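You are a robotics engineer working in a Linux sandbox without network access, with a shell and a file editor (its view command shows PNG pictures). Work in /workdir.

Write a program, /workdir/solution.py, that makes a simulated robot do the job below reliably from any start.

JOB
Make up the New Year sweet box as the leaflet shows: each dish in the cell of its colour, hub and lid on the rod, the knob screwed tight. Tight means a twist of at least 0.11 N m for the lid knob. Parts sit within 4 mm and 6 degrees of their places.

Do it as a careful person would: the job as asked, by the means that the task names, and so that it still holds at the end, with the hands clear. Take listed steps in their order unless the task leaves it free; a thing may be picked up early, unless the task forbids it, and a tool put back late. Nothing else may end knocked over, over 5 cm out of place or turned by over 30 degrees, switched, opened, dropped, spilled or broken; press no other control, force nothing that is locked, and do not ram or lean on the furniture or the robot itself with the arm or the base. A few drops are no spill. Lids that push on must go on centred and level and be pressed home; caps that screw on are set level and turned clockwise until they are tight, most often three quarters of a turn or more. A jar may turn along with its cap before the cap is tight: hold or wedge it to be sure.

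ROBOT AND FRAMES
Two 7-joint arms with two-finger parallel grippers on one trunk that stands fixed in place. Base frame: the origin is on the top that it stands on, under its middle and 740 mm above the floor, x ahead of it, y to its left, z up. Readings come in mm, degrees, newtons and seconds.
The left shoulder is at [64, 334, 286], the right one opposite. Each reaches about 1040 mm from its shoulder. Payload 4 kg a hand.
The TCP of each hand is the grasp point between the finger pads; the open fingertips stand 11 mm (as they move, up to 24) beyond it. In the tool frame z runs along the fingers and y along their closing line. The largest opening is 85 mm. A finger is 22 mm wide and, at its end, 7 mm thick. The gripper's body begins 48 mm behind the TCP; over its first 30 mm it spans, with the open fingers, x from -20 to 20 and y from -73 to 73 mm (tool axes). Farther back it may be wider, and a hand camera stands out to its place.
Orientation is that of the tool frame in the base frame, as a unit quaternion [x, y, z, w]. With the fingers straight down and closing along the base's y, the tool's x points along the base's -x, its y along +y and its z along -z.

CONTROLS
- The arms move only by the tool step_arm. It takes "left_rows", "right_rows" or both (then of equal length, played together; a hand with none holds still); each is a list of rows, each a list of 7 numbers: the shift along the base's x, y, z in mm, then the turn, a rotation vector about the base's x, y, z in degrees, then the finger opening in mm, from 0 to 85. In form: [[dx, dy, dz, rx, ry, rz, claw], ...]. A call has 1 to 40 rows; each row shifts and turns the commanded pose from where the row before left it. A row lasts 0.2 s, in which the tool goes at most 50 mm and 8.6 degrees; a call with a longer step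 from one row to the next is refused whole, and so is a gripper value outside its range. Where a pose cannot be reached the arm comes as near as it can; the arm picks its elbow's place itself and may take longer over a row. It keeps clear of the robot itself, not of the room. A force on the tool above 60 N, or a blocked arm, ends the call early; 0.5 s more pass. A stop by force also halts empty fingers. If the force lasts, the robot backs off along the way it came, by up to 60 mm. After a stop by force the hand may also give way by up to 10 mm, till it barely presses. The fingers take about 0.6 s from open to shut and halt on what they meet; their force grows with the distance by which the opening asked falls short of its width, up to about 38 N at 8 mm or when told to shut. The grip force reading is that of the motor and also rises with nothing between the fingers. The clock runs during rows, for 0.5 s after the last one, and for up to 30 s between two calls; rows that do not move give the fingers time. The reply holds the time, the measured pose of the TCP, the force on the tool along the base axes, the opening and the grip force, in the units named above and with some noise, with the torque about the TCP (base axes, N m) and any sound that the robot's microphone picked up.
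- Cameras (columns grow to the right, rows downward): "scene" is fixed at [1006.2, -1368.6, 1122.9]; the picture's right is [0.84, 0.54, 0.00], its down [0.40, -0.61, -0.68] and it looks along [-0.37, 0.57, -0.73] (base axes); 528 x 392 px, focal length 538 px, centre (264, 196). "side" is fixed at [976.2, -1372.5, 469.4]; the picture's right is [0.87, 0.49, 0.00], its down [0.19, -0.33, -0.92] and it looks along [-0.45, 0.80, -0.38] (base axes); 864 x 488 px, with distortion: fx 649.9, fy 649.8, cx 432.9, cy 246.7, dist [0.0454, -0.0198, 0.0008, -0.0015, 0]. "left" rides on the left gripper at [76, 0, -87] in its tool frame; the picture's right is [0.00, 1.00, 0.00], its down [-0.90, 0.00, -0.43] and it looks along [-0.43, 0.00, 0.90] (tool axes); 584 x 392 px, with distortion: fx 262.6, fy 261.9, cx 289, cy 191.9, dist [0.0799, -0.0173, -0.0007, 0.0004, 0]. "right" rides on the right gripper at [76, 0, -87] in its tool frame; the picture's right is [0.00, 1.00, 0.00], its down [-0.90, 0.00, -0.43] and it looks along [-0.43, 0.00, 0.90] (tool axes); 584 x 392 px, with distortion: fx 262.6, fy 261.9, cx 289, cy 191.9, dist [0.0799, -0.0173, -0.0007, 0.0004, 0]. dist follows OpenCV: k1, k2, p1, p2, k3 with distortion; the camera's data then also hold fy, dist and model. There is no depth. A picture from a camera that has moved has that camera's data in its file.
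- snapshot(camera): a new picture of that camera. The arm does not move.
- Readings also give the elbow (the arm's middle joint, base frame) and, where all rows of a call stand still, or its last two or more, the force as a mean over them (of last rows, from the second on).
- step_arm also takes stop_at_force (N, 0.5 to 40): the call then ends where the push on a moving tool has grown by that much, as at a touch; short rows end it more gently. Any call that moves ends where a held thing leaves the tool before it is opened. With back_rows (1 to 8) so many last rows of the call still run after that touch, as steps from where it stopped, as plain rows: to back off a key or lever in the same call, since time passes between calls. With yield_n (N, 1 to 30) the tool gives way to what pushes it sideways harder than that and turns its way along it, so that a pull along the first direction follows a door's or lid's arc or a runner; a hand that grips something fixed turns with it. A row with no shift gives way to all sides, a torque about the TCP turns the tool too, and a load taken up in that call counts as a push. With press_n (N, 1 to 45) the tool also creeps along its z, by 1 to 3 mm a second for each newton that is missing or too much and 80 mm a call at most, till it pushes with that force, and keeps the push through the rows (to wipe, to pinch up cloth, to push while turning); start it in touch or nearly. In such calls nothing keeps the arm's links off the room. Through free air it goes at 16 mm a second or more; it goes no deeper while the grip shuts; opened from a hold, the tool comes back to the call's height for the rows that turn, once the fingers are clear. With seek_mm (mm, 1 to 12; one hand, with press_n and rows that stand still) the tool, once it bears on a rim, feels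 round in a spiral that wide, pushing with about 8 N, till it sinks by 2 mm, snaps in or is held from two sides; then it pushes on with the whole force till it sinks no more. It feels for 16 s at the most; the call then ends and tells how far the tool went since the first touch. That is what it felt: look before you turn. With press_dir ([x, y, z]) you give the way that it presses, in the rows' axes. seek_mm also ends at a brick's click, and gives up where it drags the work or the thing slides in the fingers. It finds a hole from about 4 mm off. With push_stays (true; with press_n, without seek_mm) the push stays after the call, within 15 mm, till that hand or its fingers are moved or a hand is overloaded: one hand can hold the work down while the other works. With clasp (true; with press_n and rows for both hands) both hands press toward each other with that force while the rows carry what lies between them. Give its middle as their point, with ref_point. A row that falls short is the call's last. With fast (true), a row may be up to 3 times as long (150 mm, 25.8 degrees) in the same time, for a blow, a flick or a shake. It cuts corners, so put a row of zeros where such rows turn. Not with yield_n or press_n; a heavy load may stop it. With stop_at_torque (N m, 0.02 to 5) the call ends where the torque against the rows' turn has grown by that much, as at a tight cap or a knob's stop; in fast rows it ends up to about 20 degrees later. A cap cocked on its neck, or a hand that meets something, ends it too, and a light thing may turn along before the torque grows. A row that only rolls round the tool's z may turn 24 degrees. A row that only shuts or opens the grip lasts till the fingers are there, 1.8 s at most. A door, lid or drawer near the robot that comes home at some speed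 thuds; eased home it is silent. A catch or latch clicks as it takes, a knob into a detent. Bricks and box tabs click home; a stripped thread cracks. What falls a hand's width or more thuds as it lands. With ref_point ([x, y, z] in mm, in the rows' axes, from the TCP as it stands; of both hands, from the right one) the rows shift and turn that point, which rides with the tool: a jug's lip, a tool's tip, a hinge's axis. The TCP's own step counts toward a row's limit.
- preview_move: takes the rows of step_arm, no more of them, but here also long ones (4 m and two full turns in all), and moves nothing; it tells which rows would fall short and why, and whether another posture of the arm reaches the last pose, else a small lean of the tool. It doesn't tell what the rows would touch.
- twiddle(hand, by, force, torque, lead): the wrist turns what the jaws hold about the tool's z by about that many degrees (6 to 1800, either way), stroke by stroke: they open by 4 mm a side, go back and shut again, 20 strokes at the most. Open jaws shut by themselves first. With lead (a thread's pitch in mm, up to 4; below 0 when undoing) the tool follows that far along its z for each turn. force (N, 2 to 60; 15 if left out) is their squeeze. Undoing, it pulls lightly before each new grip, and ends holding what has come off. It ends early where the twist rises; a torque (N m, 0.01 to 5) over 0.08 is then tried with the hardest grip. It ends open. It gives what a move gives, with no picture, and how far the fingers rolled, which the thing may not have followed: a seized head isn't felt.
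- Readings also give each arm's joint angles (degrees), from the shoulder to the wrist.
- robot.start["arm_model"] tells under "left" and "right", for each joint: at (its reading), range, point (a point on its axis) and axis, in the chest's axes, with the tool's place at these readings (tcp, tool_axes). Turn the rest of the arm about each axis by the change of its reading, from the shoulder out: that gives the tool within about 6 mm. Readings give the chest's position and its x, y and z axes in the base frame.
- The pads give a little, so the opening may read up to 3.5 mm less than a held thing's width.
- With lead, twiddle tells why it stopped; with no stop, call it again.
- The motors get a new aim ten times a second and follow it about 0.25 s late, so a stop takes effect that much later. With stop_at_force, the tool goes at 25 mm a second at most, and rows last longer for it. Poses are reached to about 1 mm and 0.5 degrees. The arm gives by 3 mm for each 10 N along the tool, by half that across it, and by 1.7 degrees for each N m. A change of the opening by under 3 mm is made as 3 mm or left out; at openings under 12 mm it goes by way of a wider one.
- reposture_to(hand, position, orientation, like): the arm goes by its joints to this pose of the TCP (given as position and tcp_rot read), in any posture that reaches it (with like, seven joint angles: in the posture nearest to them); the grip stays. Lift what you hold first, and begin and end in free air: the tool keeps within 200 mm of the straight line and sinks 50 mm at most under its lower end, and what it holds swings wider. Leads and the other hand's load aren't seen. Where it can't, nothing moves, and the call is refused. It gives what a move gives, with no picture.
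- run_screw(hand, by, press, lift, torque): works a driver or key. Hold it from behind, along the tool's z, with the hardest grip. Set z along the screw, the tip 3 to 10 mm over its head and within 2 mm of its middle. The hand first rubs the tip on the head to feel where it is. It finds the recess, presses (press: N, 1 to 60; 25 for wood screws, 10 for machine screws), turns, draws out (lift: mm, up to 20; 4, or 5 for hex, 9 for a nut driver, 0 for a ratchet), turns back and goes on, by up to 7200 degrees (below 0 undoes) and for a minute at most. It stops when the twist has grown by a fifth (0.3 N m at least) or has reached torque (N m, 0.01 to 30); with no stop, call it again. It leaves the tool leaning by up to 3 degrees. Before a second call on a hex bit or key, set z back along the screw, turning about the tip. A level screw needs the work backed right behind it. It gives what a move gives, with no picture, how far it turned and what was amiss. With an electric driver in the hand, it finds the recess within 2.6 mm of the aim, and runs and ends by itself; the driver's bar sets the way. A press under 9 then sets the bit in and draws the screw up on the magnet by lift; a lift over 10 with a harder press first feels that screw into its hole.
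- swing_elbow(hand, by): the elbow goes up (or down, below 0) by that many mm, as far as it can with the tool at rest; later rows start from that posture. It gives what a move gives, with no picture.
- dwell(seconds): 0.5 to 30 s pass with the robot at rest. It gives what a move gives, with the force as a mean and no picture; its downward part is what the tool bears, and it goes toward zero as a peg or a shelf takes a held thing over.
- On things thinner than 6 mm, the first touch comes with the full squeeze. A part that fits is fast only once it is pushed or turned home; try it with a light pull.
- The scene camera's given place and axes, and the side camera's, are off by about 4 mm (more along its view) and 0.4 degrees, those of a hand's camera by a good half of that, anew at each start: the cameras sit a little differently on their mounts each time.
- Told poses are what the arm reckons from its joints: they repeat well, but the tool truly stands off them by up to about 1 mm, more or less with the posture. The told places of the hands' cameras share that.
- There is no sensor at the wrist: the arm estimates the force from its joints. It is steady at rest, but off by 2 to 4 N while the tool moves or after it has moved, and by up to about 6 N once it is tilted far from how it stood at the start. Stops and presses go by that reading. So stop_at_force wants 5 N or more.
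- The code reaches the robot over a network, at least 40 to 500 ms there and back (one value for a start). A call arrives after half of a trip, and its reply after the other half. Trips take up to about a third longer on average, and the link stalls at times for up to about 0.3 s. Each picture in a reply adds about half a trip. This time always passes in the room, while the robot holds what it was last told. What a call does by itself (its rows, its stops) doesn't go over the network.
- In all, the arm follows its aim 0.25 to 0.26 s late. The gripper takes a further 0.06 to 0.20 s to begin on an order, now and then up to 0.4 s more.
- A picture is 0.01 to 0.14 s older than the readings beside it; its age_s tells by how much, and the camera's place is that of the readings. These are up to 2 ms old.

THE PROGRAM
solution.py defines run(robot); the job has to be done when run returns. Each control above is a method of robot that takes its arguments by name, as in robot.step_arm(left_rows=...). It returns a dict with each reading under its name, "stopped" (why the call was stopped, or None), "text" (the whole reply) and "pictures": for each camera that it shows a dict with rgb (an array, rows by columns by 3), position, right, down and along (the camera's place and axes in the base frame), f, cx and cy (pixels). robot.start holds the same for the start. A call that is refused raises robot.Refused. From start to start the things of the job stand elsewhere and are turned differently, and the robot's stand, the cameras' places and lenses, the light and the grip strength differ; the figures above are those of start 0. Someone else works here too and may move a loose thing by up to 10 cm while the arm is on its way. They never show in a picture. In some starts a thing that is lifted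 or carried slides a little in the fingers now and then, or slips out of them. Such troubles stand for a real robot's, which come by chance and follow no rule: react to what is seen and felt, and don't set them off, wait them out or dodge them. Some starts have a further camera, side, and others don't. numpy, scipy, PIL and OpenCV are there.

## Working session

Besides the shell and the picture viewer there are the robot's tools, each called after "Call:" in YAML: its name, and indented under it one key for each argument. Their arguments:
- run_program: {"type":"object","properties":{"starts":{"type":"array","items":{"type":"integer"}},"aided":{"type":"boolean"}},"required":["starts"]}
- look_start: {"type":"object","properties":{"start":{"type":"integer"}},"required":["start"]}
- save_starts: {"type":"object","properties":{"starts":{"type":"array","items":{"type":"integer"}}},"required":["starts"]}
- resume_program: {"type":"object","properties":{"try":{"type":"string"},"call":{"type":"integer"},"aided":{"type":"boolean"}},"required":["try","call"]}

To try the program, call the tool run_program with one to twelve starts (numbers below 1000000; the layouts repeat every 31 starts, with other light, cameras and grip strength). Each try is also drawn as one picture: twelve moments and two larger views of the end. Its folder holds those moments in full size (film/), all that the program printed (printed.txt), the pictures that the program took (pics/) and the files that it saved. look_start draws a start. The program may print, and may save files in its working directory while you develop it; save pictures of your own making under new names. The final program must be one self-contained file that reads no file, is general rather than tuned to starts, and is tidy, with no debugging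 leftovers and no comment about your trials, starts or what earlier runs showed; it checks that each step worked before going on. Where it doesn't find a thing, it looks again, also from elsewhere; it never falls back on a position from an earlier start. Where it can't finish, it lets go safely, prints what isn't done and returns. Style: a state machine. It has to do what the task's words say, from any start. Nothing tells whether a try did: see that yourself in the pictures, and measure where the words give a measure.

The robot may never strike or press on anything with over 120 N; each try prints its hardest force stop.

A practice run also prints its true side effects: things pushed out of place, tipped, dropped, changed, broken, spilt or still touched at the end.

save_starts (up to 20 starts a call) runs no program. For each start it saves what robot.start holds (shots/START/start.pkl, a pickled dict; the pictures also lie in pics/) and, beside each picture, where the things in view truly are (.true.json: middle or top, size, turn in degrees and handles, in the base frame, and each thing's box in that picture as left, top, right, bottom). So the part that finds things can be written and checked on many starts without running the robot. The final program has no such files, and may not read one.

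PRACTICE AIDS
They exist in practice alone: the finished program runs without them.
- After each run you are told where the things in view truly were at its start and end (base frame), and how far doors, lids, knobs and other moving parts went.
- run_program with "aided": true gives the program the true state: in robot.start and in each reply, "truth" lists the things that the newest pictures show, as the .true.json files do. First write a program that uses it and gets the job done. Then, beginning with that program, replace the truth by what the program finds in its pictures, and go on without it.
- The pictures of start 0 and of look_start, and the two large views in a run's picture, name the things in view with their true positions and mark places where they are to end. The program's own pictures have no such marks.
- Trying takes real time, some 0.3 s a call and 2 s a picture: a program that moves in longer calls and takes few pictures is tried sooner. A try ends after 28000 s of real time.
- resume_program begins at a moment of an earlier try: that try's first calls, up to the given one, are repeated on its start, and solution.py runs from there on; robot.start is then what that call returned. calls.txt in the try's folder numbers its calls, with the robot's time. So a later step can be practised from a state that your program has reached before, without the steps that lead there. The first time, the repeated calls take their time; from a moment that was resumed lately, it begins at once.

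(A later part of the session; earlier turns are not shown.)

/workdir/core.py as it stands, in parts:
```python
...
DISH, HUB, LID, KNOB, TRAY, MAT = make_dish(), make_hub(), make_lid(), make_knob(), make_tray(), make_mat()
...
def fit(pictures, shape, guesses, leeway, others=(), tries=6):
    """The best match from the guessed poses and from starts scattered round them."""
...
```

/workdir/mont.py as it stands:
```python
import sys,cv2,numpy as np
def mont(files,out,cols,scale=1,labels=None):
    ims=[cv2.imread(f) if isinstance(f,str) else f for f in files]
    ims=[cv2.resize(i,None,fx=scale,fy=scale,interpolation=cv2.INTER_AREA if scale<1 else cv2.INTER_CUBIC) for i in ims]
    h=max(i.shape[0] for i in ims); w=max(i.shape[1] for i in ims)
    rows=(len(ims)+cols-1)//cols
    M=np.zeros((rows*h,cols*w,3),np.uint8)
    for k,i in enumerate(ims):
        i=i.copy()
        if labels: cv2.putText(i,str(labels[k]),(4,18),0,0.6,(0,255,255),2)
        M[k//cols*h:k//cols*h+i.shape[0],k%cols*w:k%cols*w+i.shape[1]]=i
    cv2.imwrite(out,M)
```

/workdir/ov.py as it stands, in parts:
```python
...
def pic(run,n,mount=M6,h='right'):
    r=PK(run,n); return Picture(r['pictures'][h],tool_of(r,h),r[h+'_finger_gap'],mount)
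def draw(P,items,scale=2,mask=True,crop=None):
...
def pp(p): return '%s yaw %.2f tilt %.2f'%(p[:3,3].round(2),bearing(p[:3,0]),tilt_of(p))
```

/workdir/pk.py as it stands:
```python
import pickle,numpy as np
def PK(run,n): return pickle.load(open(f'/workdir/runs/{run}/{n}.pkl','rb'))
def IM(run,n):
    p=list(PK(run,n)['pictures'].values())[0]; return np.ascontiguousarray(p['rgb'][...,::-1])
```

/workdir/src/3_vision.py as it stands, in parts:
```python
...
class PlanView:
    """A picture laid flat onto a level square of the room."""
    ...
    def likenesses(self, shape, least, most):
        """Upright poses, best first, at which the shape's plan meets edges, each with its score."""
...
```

View /workdir/v/a.png

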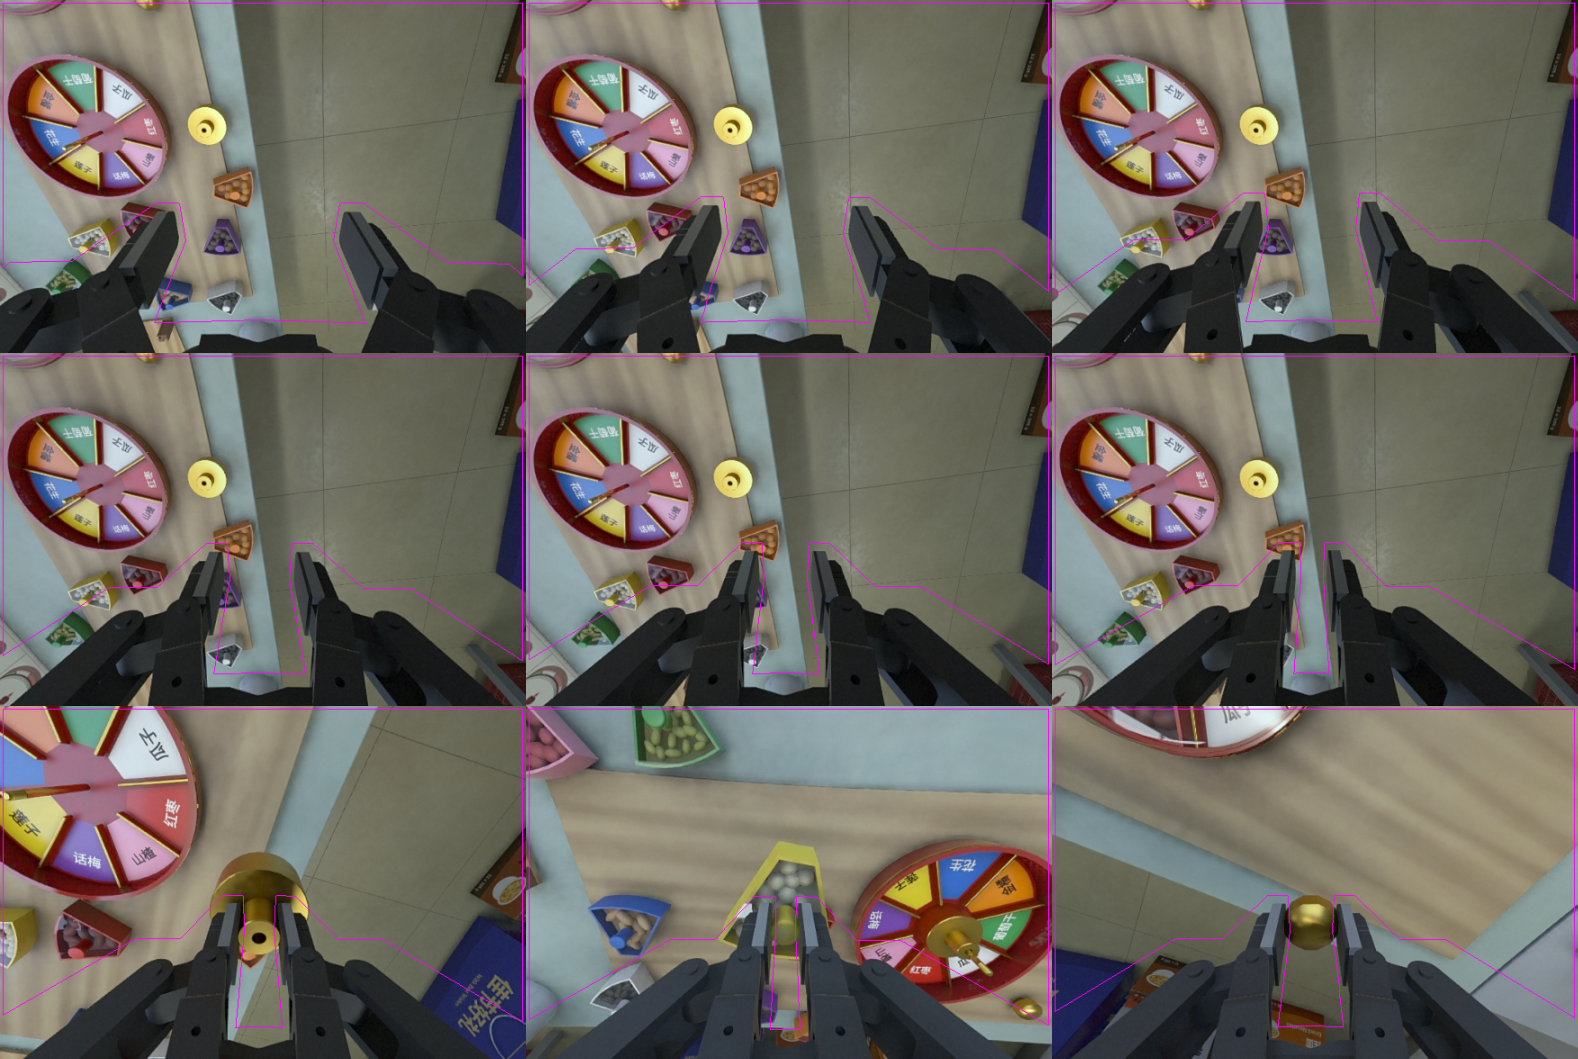

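```bash
cd /workdir && cat > t3.py <<'EOF'
from ov import *
run='006_start1'
ims=[];Ps=[];ms=[]
for k in range(10):
    P=pic(run,f'tray{k}',np.eye(4)); t=time.time()
    l=PlanView(P,(590,-590),150,14,2).likenesses(TRAY,0,2)
    t1=time.time()-t
    m=fit([P],TRAY,[l[0][0]],(5,5,5,2,2,3),tries=2)
    print(k,[round(x[1],2) for x in l],pp(m.pose),'%.2f %d %.2f'%(m.quality,m.count,m.merit),round(t1,2),round(time.time()-t,2))
    ims.append(draw(P,[(TRAY,m.pose)],2,crop=600)); Ps.append(P); ms.append(m)
mont(ims[:6],'v/a.png',3,0.9)
EOF
python3 t3.py
```

```text
0 [0.89, 0.24] [ 580.18 -605.02    6.29] yaw -0.27 tilt 0.23 0.89 378 0.86 0.08 0.12
1 [0.87, 0.26] [ 579.06 -602.61    6.12] yaw -0.27 tilt 0.18 0.87 365 0.85 0.06 0.1
2 [0.92, 0.27] [ 578.71 -603.27    5.44] yaw -0.25 tilt 0.37 0.91 404 0.89 0.06 0.11
3 [0.87, 0.28] [ 576.42 -602.2     5.52] yaw -0.28 tilt 0.24 0.93 373 0.90 0.06 0.1
4 [0.86, 0.24] [ 574.41 -603.02    6.19] yaw -0.26 tilt 0.15 0.90 364 0.87 0.06 0.11
5 [0.94, 0.26] [ 575.49 -603.41    4.76] yaw -0.19 tilt 0.03 0.87 388 0.85 0.06 0.11
6 [0.94, 0.27] [ 573.65 -605.83    6.02] yaw -0.28 tilt 0.16 0.91 419 0.89 0.06 0.11
7 [0.88, 0.27] [ 575.15 -608.62    7.11] yaw -0.27 tilt 0.05 0.92 358 0.89 0.06 0.11
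8 [0.85, 0.25] [ 577.47 -608.53    6.47] yaw 44.73 tilt 0.08 0.91 368 0.88 0.06 0.1
9 [0.96, 0.25] [ 577.78 -608.99    7.9 ] yaw -0.25 tilt 0.13 0.87 366 0.84 0.06 0.1
```

View /workdir/v/a.png

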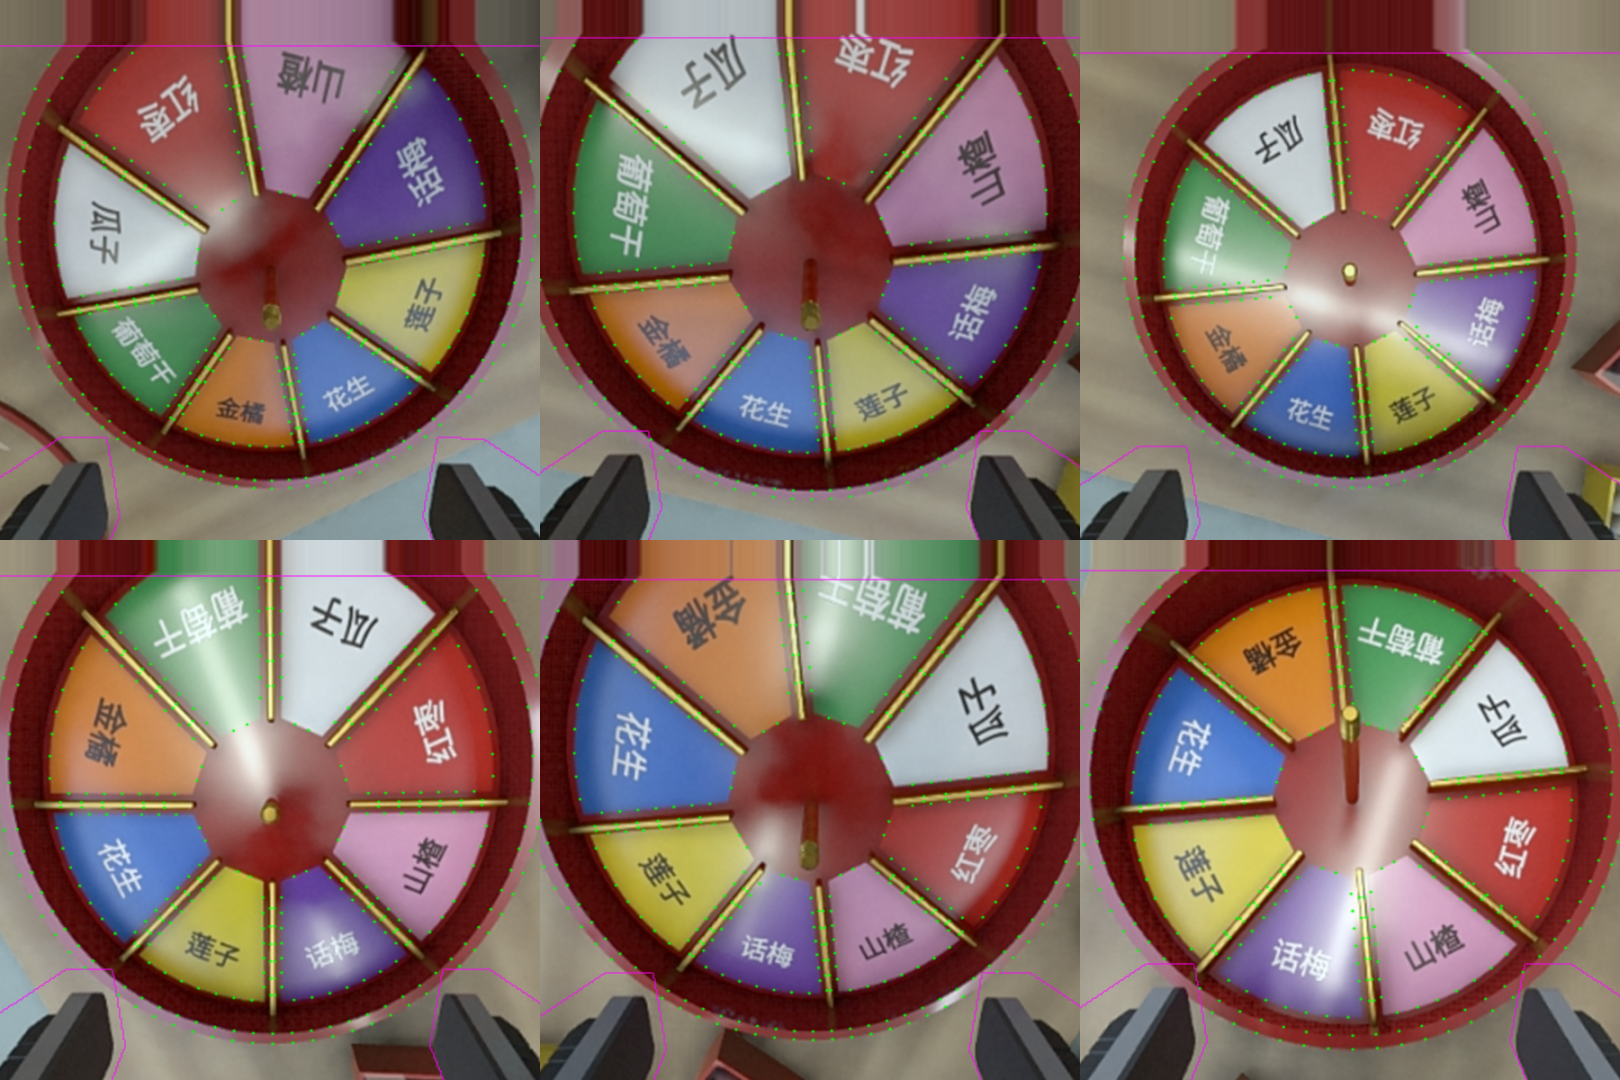

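```bash
cd /workdir && cat > t4.py <<'EOF'
from ov import *
run='006_start1'
def test(name,n,shape,c,z,leeway,grain=2,half=110):
    ims=[];Ps=[];ms=[]
    for k in range(n):
        P=pic(run,f'{name}{k}'); t=time.time()
        l=PlanView(P,c,half,z+shape.plan[0,2],grain).likenesses(shape,0,4)
        t1=time.time()-t
        l2=min(l,key=lambda x:np.linalg.norm(x[0][:2,3]-c))
        m=fit([P],shape,[l2[0]],leeway,tries=6)
        print(name,k,[(round(x[1],2),int(np.linalg.norm(x[0][:2,3]-c))) for x in l],pp(m.pose),'%.2f %d %.2f'%(m.quality,m.count,m.merit),round(t1,2),round(time.time()-t,2))
        ims.append(draw(P,[(shape,m.pose)],3 if shape is not LID else 1.3,crop=400)); Ps.append(P); ms.append(m)
    m=fit(Ps,shape,[ms[0].pose],leeway); print('joint',pp(m.pose),m.quality)
    return ims
ims=test('dish',8,DISH,(505,-404),8,(4,4,4,6,6,6))+test('hub',6,HUB,(452,-722),8,(4,4,4,6,6,.01))+test('knob',5,KNOB,(596,-810),8,(4,4,4,6,6,.01),1.5)+test('lid',6,LID,(776,-776),8,(4,4,4,3,3,.01),2.5,200)
mont(ims,'v/a.png',5,0.8)
EOF
python3 t4.py
```

```text
dish 0 [(0.96, 2), (0.6, 57), (0.58, 86), (0.49, 56)] [ 503.32 -406.      8.06] yaw -143.15 tilt 0.20 0.90 131 0.83 0.1 0.15
dish 1 [(0.96, 2), (0.67, 46), (0.62, 97), (0.49, 58)] [ 503.2  -406.      7.91] yaw -143.12 tilt 0.07 0.92 139 0.84 0.11 0.16
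dish 2 [(0.95, 2), (0.7, 108), (0.54, 56), (0.43, 58)] [ 503.41 -405.83    7.95] yaw -143.10 tilt 0.29 0.87 139 0.80 0.11 0.15
dish 3 [(0.95, 0), (0.52, 61), (0.5, 89), (0.45, 106)] [ 503.27 -405.58    7.84] yaw -143.12 tilt 0.30 0.96 110 0.86 0.11 0.15
dish 4 [(0.93, 0), (0.64, 98), (0.52, 58), (0.49, 103)] [ 503.49 -405.61    7.76] yaw -143.09 tilt 0.14 0.89 139 0.82 0.11 0.16
dish 5 [(0.94, 4), (0.51, 103), (0.48, 100), (0.46, 58)] [ 503.46 -405.75    7.91] yaw -143.03 tilt 0.25 0.89 131 0.82 0.1 0.15
dish 6 [(0.95, 2), (0.56, 74), (0.55, 93), (0.5, 53)] [ 503.68 -405.58    7.83] yaw -143.18 tilt 0.06 0.90 131 0.82 0.1 0.14
dish 7 [(0.95, 2), (0.48, 62), (0.46, 32), (0.42, 52)] [ 503.81 -405.68    7.85] yaw -143.18 tilt 0.25 0.92 112 0.83 0.11 0.14
joint [ 503.44 -405.75    7.99] yaw -143.08 tilt 0.16 0.845337337427756
hub 0 [(0.93, 0), (0.42, 58), (0.39, 90), (0.37, 58)] [ 451.61 -722.18    7.09] yaw -0.00 tilt 0.81 0.76 110 0.68 0.0 0.05
hub 1 [(0.78, 2), (0.53, 59), (0.52, 74), (0.51, 116)] [ 451.87 -722.05    8.14] yaw -0.00 tilt 0.53 0.88 109 0.79 0.01 0.04
hub 2 [(0.94, 2), (0.38, 102), (0.38, 91), (0.37, 113)] [ 452.05 -721.97    7.08] yaw 0.00 tilt 0.89 0.74 110 0.67 0.0 0.04
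hub 3 [(0.96, 2), (0.49, 92), (0.44, 112), (0.39, 55)] [ 451.64 -721.68    6.3 ] yaw -0.00 tilt 0.66 0.83 75 0.71 0.0 0.04
hub 4 [(0.74, 2), (0.48, 53), (0.45, 52), (0.41, 52)] [ 451.91 -721.64    8.35] yaw -0.01 tilt 1.17 0.79 108 0.71 0.0 0.04
hub 5 [(0.97, 2), (0.38, 96), (0.37, 63), (0.36, 59)] [ 451.29 -721.73    8.  ] yaw 0.00 tilt 0.28 0.69 109 0.62 0.0 0.04
joint [ 451.61 -721.91    8.06] yaw 0.00 tilt 0.22 0.6949570565083111
knob 0 [(0.93, 0), (0.33, 38), (0.28, 100), (0.27, 35)] [ 596.15 -810.51    6.54] yaw -0.00 tilt 1.17 0.70 67 0.59 0.01 0.04
knob 1 [(0.84, 3), (0.47, 102), (0.38, 106), (0.38, 97)] [ 596.77 -812.19    6.42] yaw -0.00 tilt 1.53 0.68 67 0.57 0.01 0.04
knob 2 [(0.93, 0), (0.33, 143), (0.29, 31), (0.26, 32)] [ 595.66 -809.74    7.66] yaw -0.00 tilt 1.05 0.84 65 0.71 0.01 0.04
knob 3 [(0.96, 1), (0.33, 117), (0.29, 32), (0.29, 100)] [ 595.55 -809.58    8.7 ] yaw -0.03 tilt 2.59 0.88 53 0.72 0.01 0.04
knob 4 [(0.78, 5), (0.59, 17), (0.43, 119), (0.36, 120)] [ 598.92 -810.03    6.49] yaw 0.01 tilt 1.81 0.64 67 0.54 0.01 0.04
joint [ 595.8  -809.57    7.98] yaw -0.00 tilt 1.07 0.6866176078314478
lid 0 [(0.96, 3), (0.22, 83), (0.14, 116), (0.14, 262)] [ 776.07 -776.1     8.07] yaw -0.00 tilt 0.05 0.86 203 0.81 0.01 0.06
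lid 1 [(0.83, 5), (0.15, 75), (0.14, 116), (0.14, 210)] [ 779.1  -776.82    7.15] yaw 0.00 tilt 0.19 0.53 189 0.49 0.01 0.06
lid 2 [(0.97, 7), (0.25, 83), (0.23, 249), (0.18, 202)] [ 774.07 -775.36    8.52] yaw 0.00 tilt 0.66 0.54 203 0.51 0.01 0.06
lid 3 [(0.95, 5), (0.19, 258), (0.17, 143), (0.16, 83)] [ 776.4  -775.87    7.71] yaw 0.00 tilt 0.07 0.87 204 0.82 0.01 0.06
lid 4 [(0.86, 7), (0.13, 211), (0.13, 210), (0.12, 224)] [ 776.31 -776.13    7.89] yaw -0.00 tilt 0.06 0.89 199 0.84 0.01 0.06
lid 5 [(0.95, 3), (0.19, 95), (0.15, 264), (0.14, 212)] [ 776.52 -775.65    7.81] yaw -0.00 tilt 0.06 0.89 202 0.84 0.01 0.06
joint [ 776.3  -775.97    7.82] yaw 0.00 tilt 0.09 0.8125162972514194
```

View /workdir/v/a.png

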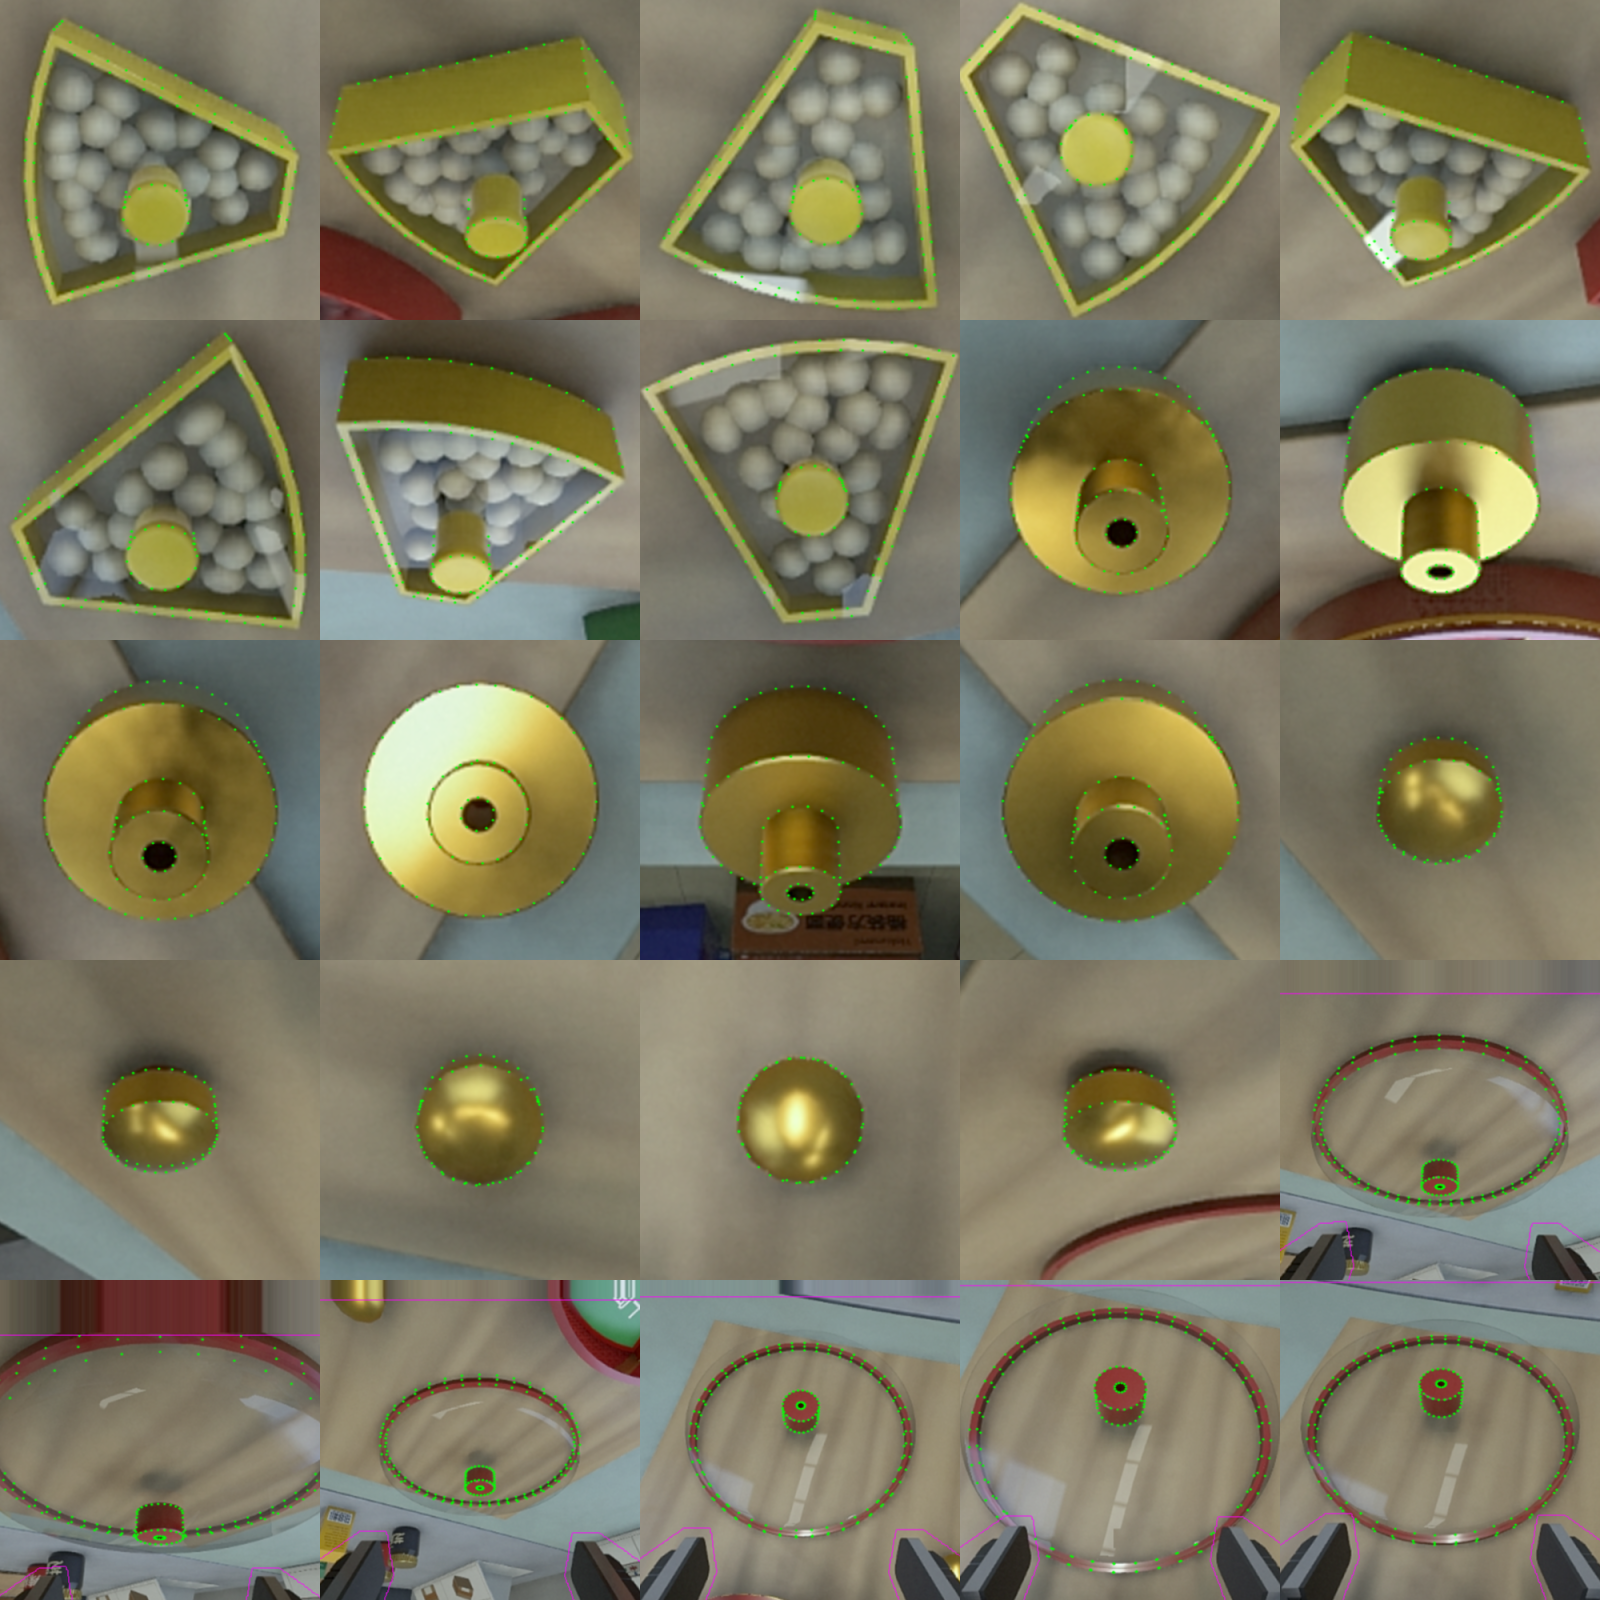

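```bash
cd /workdir && df -h . | tail -1; du -sh runs/*; ls runs/007_start1/pics | head -12; ls runs/007_start1/pics | wc -l; head -20 runs/007_start1/calls.txt | cut -c1-200; python3 - <<'EOF'
import pickle,numpy as np,cv2,glob
st=pickle.load(open('shots/1/start.pkl','rb'))
print([k for k in st])
am=st['arm_model']; print(type(am['right']), am['right'] if not isinstance(am['right'],dict) else {k:v for k,v in am['right'].items()})
print({k:(v if k!='rgb' else v.shape) for k,v in st['pictures']['right'].items()})
from pk import *
r=PK('007_start1','hub_held'); a=r['pictures']['right']['rgb']
for f in sorted(glob.glob('runs/007_start1/pics/*right.png'))[:4]:
    b=cv2.imread(f)[...,::-1]; print(f,b.shape,np.abs(a.astype(int)-b).mean())
print(r['text'])
EOF
```

```text
/dev/vda        252G  1.7G   80G   3% /
1.5M	runs/002_start1
6.1M	runs/004_start1
17M	runs/005_start1
48M	runs/006_start1
34M	runs/007_start1
12M	runs/008_start1
13M	runs/009_start1
8.7M	runs/010_start1
11M	runs/011_start19
000_left.json
000_left.png
000_right.json
000_right.png
000_scene.json
000_scene.png
000_side.json
000_side.png
009_right.json
009_right.png
012_right.json
012_right.png
72
1 1.3 s step_arm
2 5.8 s step_arm
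3 7.1 s step_arm
4 8.7 s step_arm
5 10.7 s step_arm
6 12.2 s step_arm
7 12.4 s snapshot
8 14.1 s step_arm
9 15.7 s step_arm
10 15.9 s snapshot
11 21.4 s step_arm
12 21.7 s snapshot
13 23.8 s step_arm
14 24.9 s step_arm
15 25.2 s snapshot
16 25.6 s snapshot
17 26.7 s step_arm
18 29.4 s step_arm
19 30.7 s step_arm
20 32.3 s step_arm
['stopped', 'text', 't', 'left_position', 'left_tcp_rot', 'left_contact_force', 'left_wrist_torque', 'left_finger_gap', 'left_finger_force', 'left_joint angles', 'left_elbow', 'right_position', 'right_tcp_rot', 'right_contact_force', 'right_wrist_torque', 'right_finger_gap', 'right_finger_force', 'right_joint angles', 'right_elbow', 'chest position', 'chest axes', 'pictures', 'arm_model']
<class 'dict'> {'at': [-56.21, 24.77, 24.34, 81.46, -10.23, 76.0, -98.95], 'range': [[-175.0, 175.0], [-126.0, 126.0], [-175.0, 175.0], [2.0, 145.0], [-175.0, 175.0], [-117.0, 117.0], [-175.0, 175.0]], 'point': [[60.0, -330.0, -128.3], [55.5, -333.0, 0.0], [99.2, -409.8, 191.1], [154.4, -481.8, 381.0], [192.0, -680.3, 329.3], [208.2, -781.8, 303.6], [208.3, -781.6, 136.2]], 'axis': [[0.0, 0.0, 1.0], [0.8311, 0.5562, 0.0], [-0.233, 0.3481, -0.908], [0.9654, 0.1957, -0.1727], [-0.1508, 0.9583, 0.2426], [0.9878, 0.1556, -0.0003], [0.0004, -0.0006, 1.0]], 'slides': [False, False, False, False, False, False, False], 'tcp': [208.2, -781.5, -5.9], 'tool_axes': [[-1.0, -0.0001, 0.0004], [-0.0001, 1.0, 0.0006], [-0.0004, 0.0006, -1.0]]}
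{'position': array([ 133.3, -781.9,  367.4]), 'right': array([-1.e-04,  1.e+00,  4.e-04]), 'down': array([ 9.030e-01, -1.000e-04,  4.297e-01]), 'along': array([ 4.297e-01,  4.000e-04, -9.030e-01]), 'f': 262.6, 'cx': 289.0, 'cy': 191.9, 'fy': 261.9, 'dist': array([ 0.0799, -0.0173, -0.0007,  0.0004,  0.    ]), 'model': 'radial', 'age_s': 0.03, 'rgb': (392, 584, 3)}
runs/007_start1/pics/000_right.png (392, 584, 3) 48.07531771270152
runs/007_start1/pics/009_right.png (392, 584, 3) 0.0
runs/007_start1/pics/012_right.png (392, 584, 3) 33.134652234181345
runs/007_start1/pics/015_right.png (392, 584, 3) 43.470893323082656
t: 12.2
left_position: [459.6, -9.2, 358.7]
left_tcp_rot: [0.0, 1.0, 0.0, 0.0]
left_contact_force: [0.2, -0.2, -0.2]
left_wrist_torque: [0.01, 0.02, 0.01]
left_finger_gap: 85.0
left_finger_force: 0.1
left_joint angles: [20.5, 35.6, -44.0, 55.7, 24.0, 96.4, 124.3]
left_elbow: [289.0, 251.9, 630.0]
right_position: [451.8, -722.0, 170.6]
right_tcp_rot: [0.971, -0.241, 0.001, 0.001]
right_contact_force: [-0.9, -1.2, -2.0]
right_wrist_torque: [0.31, -0.13, 0.07]
right_finger_gap: 22.0
right_finger_force: 20.9
right_joint angles: [-54.0, 40.8, -16.4, 74.6, 11.7, 66.1, 8.8]
right_elbow: [216.0, -554.1, 606.0]
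right joints allow a turn about the tool's z of: [230.0, -190.0]
chest position: [0.0, -0.1, 285.8]
chest axes: [[1.0, 0.0, 0.0], [0.0, 1.0, 0.0], [0.0, 0.0, 1.0]]
```

```bash
cd /workdir && python3 -c "
from mont import mont
mont([f'shots/{s}/pics/000_{c}.png' for s,c in ((5,'scene'),(10,'scene'),(19,'scene'),(27,'scene'),(23,'scene'),(8,'scene'))],'v/a.png',3,1.05)
"; tail -30 runs/011_start19/printed.txt | cut -c1-420
```

```text
go err [-0.3  0.4  0.5] [-0.1 -0.1  0. ] 1.6 [399.7, 170.4, 400.5] F [-1.5, 0.1, -1.4] T [-0.02, -0.34, 0.02] gap 85.3 0.0 q [0, 10, -31, 80, 5, 92, 149] None
go err [ 0.4 -0.6 -0.2] [ 0.2 -0.2 -0.1] 4.6 [330.4, 469.4, 399.8] F [-0.6, 0.4, -1.2] T [-0.08, -0.19, 0.02] gap 85.3 0.2 q [-30, -2, -2, 91, 0, 90, 155] None
go err [-0.5 -0.3  0.5] [-0.1 -0.1  0.1] 6.2 [229.5, 574.7, 400.5] F [-1.5, 0.9, -0.4] T [-0.05, -0.32, 0.04] gap 85.3 0.0 q [-42, -3, 13, 92, 0, 91, 154] None
go err [-0.7  1.   0. ] [ 0.  -0.3  0.1] 8.7 [399.3, -249.0, 300.0] F [-0.6, -0.2, 1.2] T [-0.02, -0.01, 0.02] gap 85.3 0.1 q [56, 8, 49, 102, -6, 73, -132] None
go err [-0.1  0.5 -0.6] [-0.2  0.2  0.3] 13.9 [299.9, -99.5, 299.4] F [-1.1, -0.4, 0.8] T [0.04, -0.21, -0.02] gap 85.3 0.0 q [61, 4, 19, 104, -2, 72, 2] None
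go err [-0.2  0.8 -0.3] [-0.1 -0.2 -0.1] 17.2 [229.8, -19.2, 259.7] F [-0.7, -1.3, 0.5] T [0.26, -0.04, -0.06] gap 85.3 0.2 q [73, 15, 22, 100, -12, 75, -31] None
go err [ 0.3  0.2 -0.2] [-0.   0.1 -0.1] 19.7 [300.3, -99.8, 299.8] F [-0.8, 0.8, 0.2] T [-0.04, 0.09, -0.02] gap 85.3 0.1 q [64, 4, 23, 104, -2, 72, 2] None
([98, -160, 60], 0) {'stopped': None, 'right hand would fall short': 'row 2 (row 2: joint 4 at its end (1 is at the shoulder); short by 71.0 mm and 0.0 degrees; no clear posture reaches the last pose from here; it does with the tool turned by [-13.0, -8.0, 0.0] degrees about the base axes)', 'pictures': {}} right hand would fall short: row 2 (row 2: joint 4 at its end (1 is at the shoulder); short by 71.0 mm and 0.0 
([98, -160, 60], -15)  every row is in reach
([98, -160, 60], -30)  every row is in reach
([98, -160, 60], -40)  every row is in reach
([170, -230, 60], 0) {'stopped': None, 'right hand would fall short': 'row 1, 2 (row 1: joint 4 at its end (1 is at the shoulder); short by 9.0 mm and 0.0 degrees; no clear posture reaches the last pose from here; it does with the tool turned by [-10.0, 11.0, 0.0] degrees about the base axes)', 'pictures': {}} right hand would fall short: row 1, 2 (row 1: joint 4 at its end (1 is at the shoulder); short by 9.0 mm and
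([170, -230, 60], -15)  every row is in reach
([170, -230, 60], -30)  every row is in reach
([170, -230, 60], -40)  every row is in reach
([60, -80, 60], 0) {'stopped': None, 'every row is in reach': '', 'pictures': {}} every row is in reach
([60, -80, 60], -15)  every row is in reach
([60, -80, 60], -30)  every row is in reach
([60, -80, 60], -40)  right hand would fall short: row 2 (row 2: the arm would meet the robot's body; short by 68.0 mm and 0.0 degrees; no clear posture reaches the last pose from here; it does with the tool turned by [0.0, 12.0, -10.0] degrees about the base axes)
([200, -100, 60], 0) {'stopped': None, 'every row is in reach': '', 'pictures': {}} every row is in reach
([200, -100, 60], -15)  every row is in reach
([200, -100, 60], -30)  every row is in reach
([200, -100, 60], -40)  every row is in reach
```

View /workdir/v/a.png

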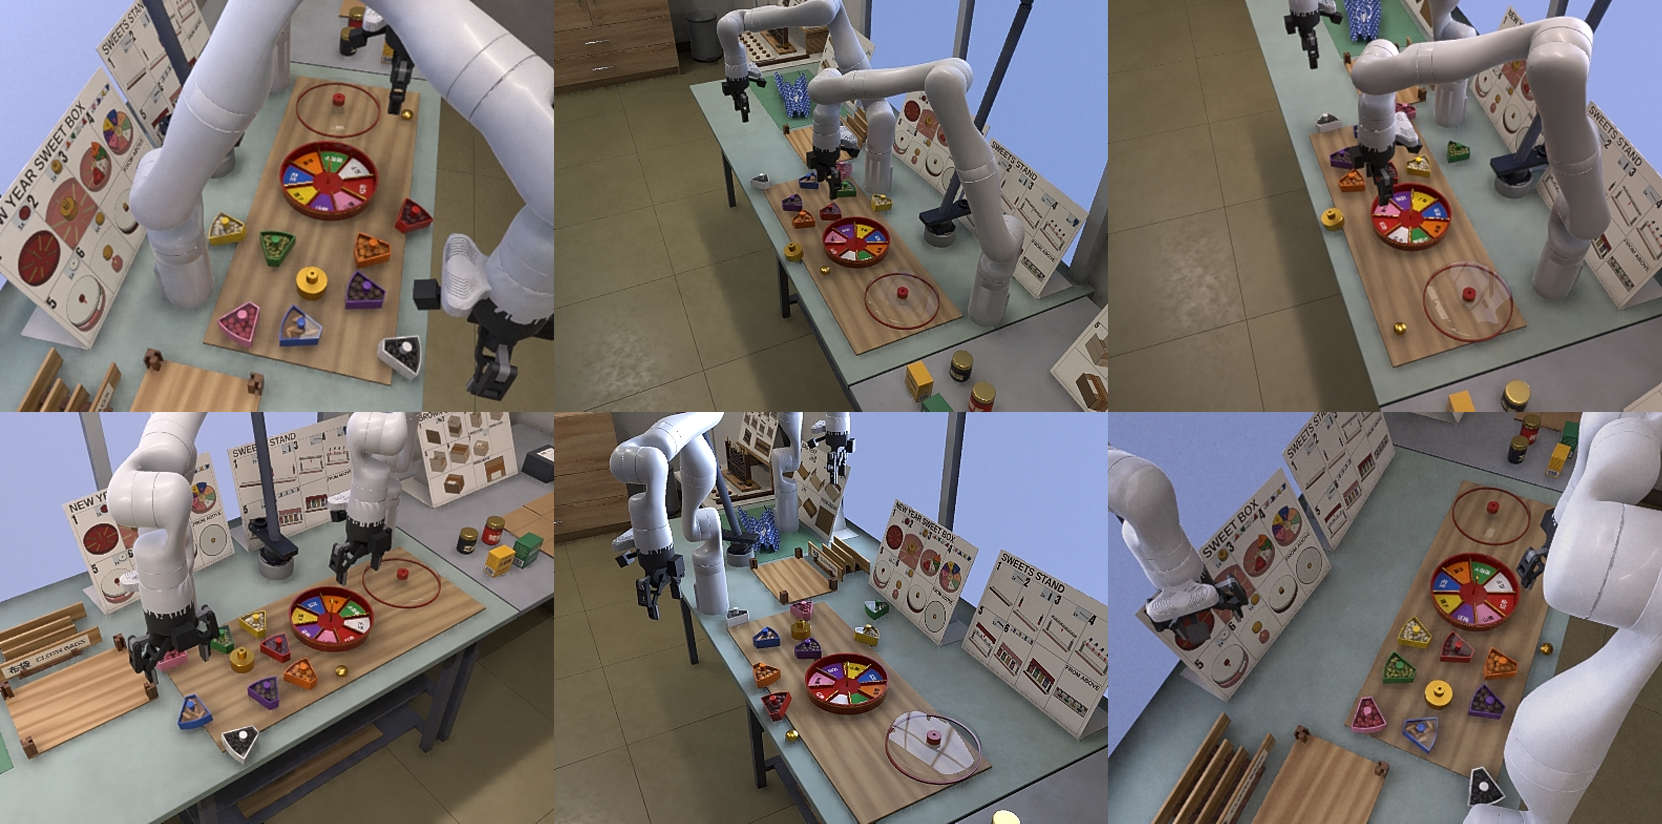

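```bash
cd /workdir && head -14 runs/006_start1/printed.txt | cut -c1-220; grep -E "^exact|stopped" runs/007_start1/printed.txt | cut -c1-260; grep -n "twiddle\|>>" runs/008_start1/printed.txt runs/009_start1/printed.txt runs/010_start1/printed.txt | cut -c1-420 | head -40
```

```text
go err [-0.9 -1.1  0.5] [-0.1 -0.  -0.1] 3.2 [499.1, -561.1, 250.5] F [0.6, -0.3, -1.4] T [0.03, -0.01, -0.06] gap 85.0 0.1 q [-19, 28, 15, 81, -7, 72, -134] None
go err [-0.3 -0.1  0.6] [-0.1 -0.  -0.1] 4.9 [499.7, -560.1, 250.6] F [0.4, -0.7, -1.4] T [0.02, -0.06, -0.17] gap 85.0 0.2 q [-18, 28, 15, 81, -7, 72, -134] None
go err [-0.4 -0.2  0.7] [-0.1 -0.  -0.1] 5.9 [499.6, -560.2, 250.7] F [0.2, -0.9, -1.2] T [0.04, -0.09, -0.17] gap 85.0 0.1 q [-18, 28, 15, 81, -7, 72, -134] None
go err [-0.4 -0.2  0.7] [-0.1 -0.  -0.1] 6.8 [499.6, -560.2, 250.7] F [0.2, -0.7, -1.2] T [0.02, -0.09, -0.17] gap 85.0 0.1 q [-18, 28, 15, 81, -7, 72, -134] None
rows 7.8 [500.4, -559.4, 249.4] F [0.1, -0.8, -0.2] T [0.04, -0.13, -0.14] gap 85.0 0.1 q [-18, 28, 15, 81, -7, 72, -134] None
[ 0.4  0.6 -0.6]
rows 8.8 [499.8, -561.1, 250.7] F [0.9, -0.1, -0.3] T [-0.04, -0.02, -0.11] gap 85.0 0.1 q [-19, 28, 15, 80, -7, 72, -134] None
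[-0.2 -1.1  0.7]
rows 9.7 [500.3, -559.0, 249.8] F [0.9, -0.7, 0.4] T [0.01, -0.03, 0.06] gap 85.0 0.1 q [-18, 28, 15, 81, -7, 72, -134] None
[ 0.3  1.  -0.2]
rows 10.7 [499.6, -560.8, 249.9] F [0.5, -0.3, 0.4] T [0.01, 0.01, 0.06] gap 85.0 0.0 q [-18, 28, 15, 81, -7, 72, -134] None
[-0.4 -0.8 -0.1]
go err [-0.8 -1.3 -0.6] [ 0.3  0.  -0.1] 12.6 [605.7, -600.0, 152.8] F [-1.4, 0.1, -0.4] T [0.05, -0.22, 0.08] gap 85.0 0.0 q [-20, 48, 14, 62, -11, 71, -135] None
go err [-0.5 -1.   0. ] [0.1 0.2 0. ] 15.6 [592.5, -575.9, 133.8] F [0.8, -2.4, -0.2] T [0.54, 0.13, -0.03] gap 85.0 0.0 q [-24, 46, 2, 69, -2, 65, -92] None
exact [-0.3  0.3  0. ] 8.7 [451.7, -721.7, 62.5] F [-0.3, -1.4, -1.4] T [0.36, -0.06, 0.08] gap 45.1 0.1 q [-53, 48, -14, 81, 13, 52, 7] None
exact [ 0.   0.  -0.2] 15.7 [577.0, -605.0, 154.3] F [0.4, -1.2, 0.3] T [0.25, -0.04, 0.12] gap 22.0 20.5 q [-35, 46, -15, 68, 11, 68, -7] None
exact [-0.3 -0.4 -0.4] 35.4 [503.1, -405.9, 63.1] F [1.8, -0.5, 0.1] T [0.19, 0.11, -0.02] gap 45.1 0.0 q [-30, 42, -32, 104, 31, 42, 30] None
exact [-0.2  0.2  0.3] 44.8 [576.8, -538.0, 103.8] F [1.6, -1.8, 0.5] T [0.34, 0.16, 0.14] gap 15.7 20.5 q [-24, 45, -3, 79, 2, 57, -59] None
exact [ 0.5 -0.4  0. ] 61.5 [309.1, -357.9, 63.5] F [-0.8, -1.1, -1.8] T [0.4, -0.19, -0.01] gap 45.1 0.1 q [-18, 24, -14, 140, 18, 18, -30] None
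exact [-0.6  0.6 -0.3] 72.8 [622.6, -556.1, 103.2] F [1.5, -1.6, -1.9] T [0.38, 0.28, 0.04] gap 15.7 21.0 q [-29, 52, -16, 65, 14, 64, 2] None
exact [ 0.5 -0.2 -0.1] 89.8 [447.1, -496.7, 63.4] F [0.5, -1.3, 0.0] T [0.39, 0.01, -0.05] gap 45.1 0.0 q [-44, 40, -31, 109, 31, 40, 54] None
exact [ 0.   0.6 -0.5] 103.8 [531.9, -653.8, 103.0] F [0.7, -1.0, -1.1] T [0.21, 0.02, -0.17] gap 15.7 20.4 q [-30, 46, 8, 75, -7, 59, -79] None
go err [-1.6  0.9  3.1] [ 0.3  0.7 -0.1] 107.2 [530.3, -653.5, 69.6] F [-1.2, -1.5, 2.2] T [0.37, 0.33, -0.04] gap 15.7 20.6 q [-30, 49, 8, 76, -7, 56, -78] stopped in row 10 (right hand): the force on the tool changed by as much as was asked; the commanded po
   >> ["stopped in row 10 (right hand): the force on the tool changed by as much as was asked; the commanded pose now lies on the row's line, as far along as the tool got"]
exact [-0.1 -0.2 -0.4] 119.1 [311.5, -549.5, 63.1] F [1.7, -0.7, 0.4] T [0.32, 0.19, -0.08] gap 45.1 0.1 q [-46, 28, -7, 126, 8, 26, -7] None
exact [0.3 0.3 0.5] 131.1 [528.3, -555.7, 104.0] F [0.3, -2.4, -1.0] T [0.51, 0.09, 0.15] gap 15.7 20.1 q [-33, 41, -12, 87, 9, 53, -8] None
go err [ 1.2 -2.1 28.1] [ 0.2 -0.3 -0. ] 133.3 [529.2, -558.1, 94.6] F [2.0, -2.9, 0.6] T [0.3, 0.05, -0.09] gap 15.7 20.4 q [-33, 42, -12, 88, 10, 51, -8] stopped in row 5 (right hand): the force on the tool changed by as much as was asked; the commanded pose
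   >> ["stopped in row 5 (right hand): the force on the tool changed by as much as was asked; the commanded pose now lies on the row's line, as far along as the tool got"]
exact [-0.1  0.1  0. ] 145.3 [770.8, -772.7, 58.0] F [-1.2, 0.9, 1.1] T [0.13, -0.05, 0.05] gap 55.3 0.0 q [-34, 65, -6, 54, 9, 25, -6] None
exact [-0.   0.2 -0.2] 152.9 [571.9, -601.6, 131.8] F [-1.4, 0.0, 0.9] T [0.22, 0.07, 0.11] gap 30.8 20.6 q [-21, 32, 7, 114, 12, -2, -18] None
go err [ 0.2  0.1 17.7] [ 0.2  0.1 -0. ] 155.8 [572.1, -601.7, 106.7] F [-0.2, -0.2, 0.7] T [0.2, 0.1, -0.18] gap 30.8 20.3 q [-20, 35, 8, 115, 12, -6, -18] stopped in row 9 (right hand): the force on the tool changed by as much as was asked; the commanded pos
   >> ["stopped in row 9 (right hand): the force on the tool changed by as much as was asked; the commanded pose now lies on the row's line, as far along as the tool got"]
exact [ 0.3  0.2 -0.3] 172.5 [596.3, -809.8, 34.7] F [0.6, -0.8, -1.2] T [0.29, 0.02, 0.03] gap 55.3 0.1 q [-44, 76, -12, 22, 12, 82, 111] None
exact [-0.1 -0.3  0.2] 181.7 [576.9, -605.3, 127.2] F [1.1, -0.6, -0.2] T [0.04, 0.16, -0.07] gap 29.7 20.9 q [-35, 47, -13, 70, 10, 64, 93] None
go err [ 0.  -1.1  7.2] [ 0.1 -0.1 -0.1] 184.2 [577.0, -606.1, 113.2] F [0.8, -0.2, 1.7] T [0.04, 0.28, 0.07] gap 29.7 20.2 q [-35, 48, -13, 71, 10, 62, 93] stopped in row 6 (right hand): the force on the tool changed by as much as was asked; the commanded pos
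   >> ["stopped in row 6 (right hand): the force on the tool changed by as much as was asked; the commanded pose now lies on the row's line, as far along as the tool got"]
runs/008_start1/printed.txt:2:   >> ['fingers rolled: 360.0', 'strokes: 3']
runs/008_start1/printed.txt:6:   >> ['fingers rolled: 360.0', 'strokes: 4']
runs/008_start1/printed.txt:10:   >> ['fingers rolled: 360.0', 'strokes: 4']
runs/008_start1/printed.txt:14:   >> ['fingers rolled: 1.0', 'strokes: 2', 'stopped: the twist at the wrist rose to the torque asked for']
runs/008_start1/printed.txt:18:   >> ['fingers rolled: 0.0', 'strokes: 2', 'stopped: the twist at the wrist rose to the torque asked for']
runs/008_start1/printed.txt:22:   >> ['fingers rolled: 0.0', 'strokes: 2', 'stopped: the twist at the wrist rose to the torque asked for']
```

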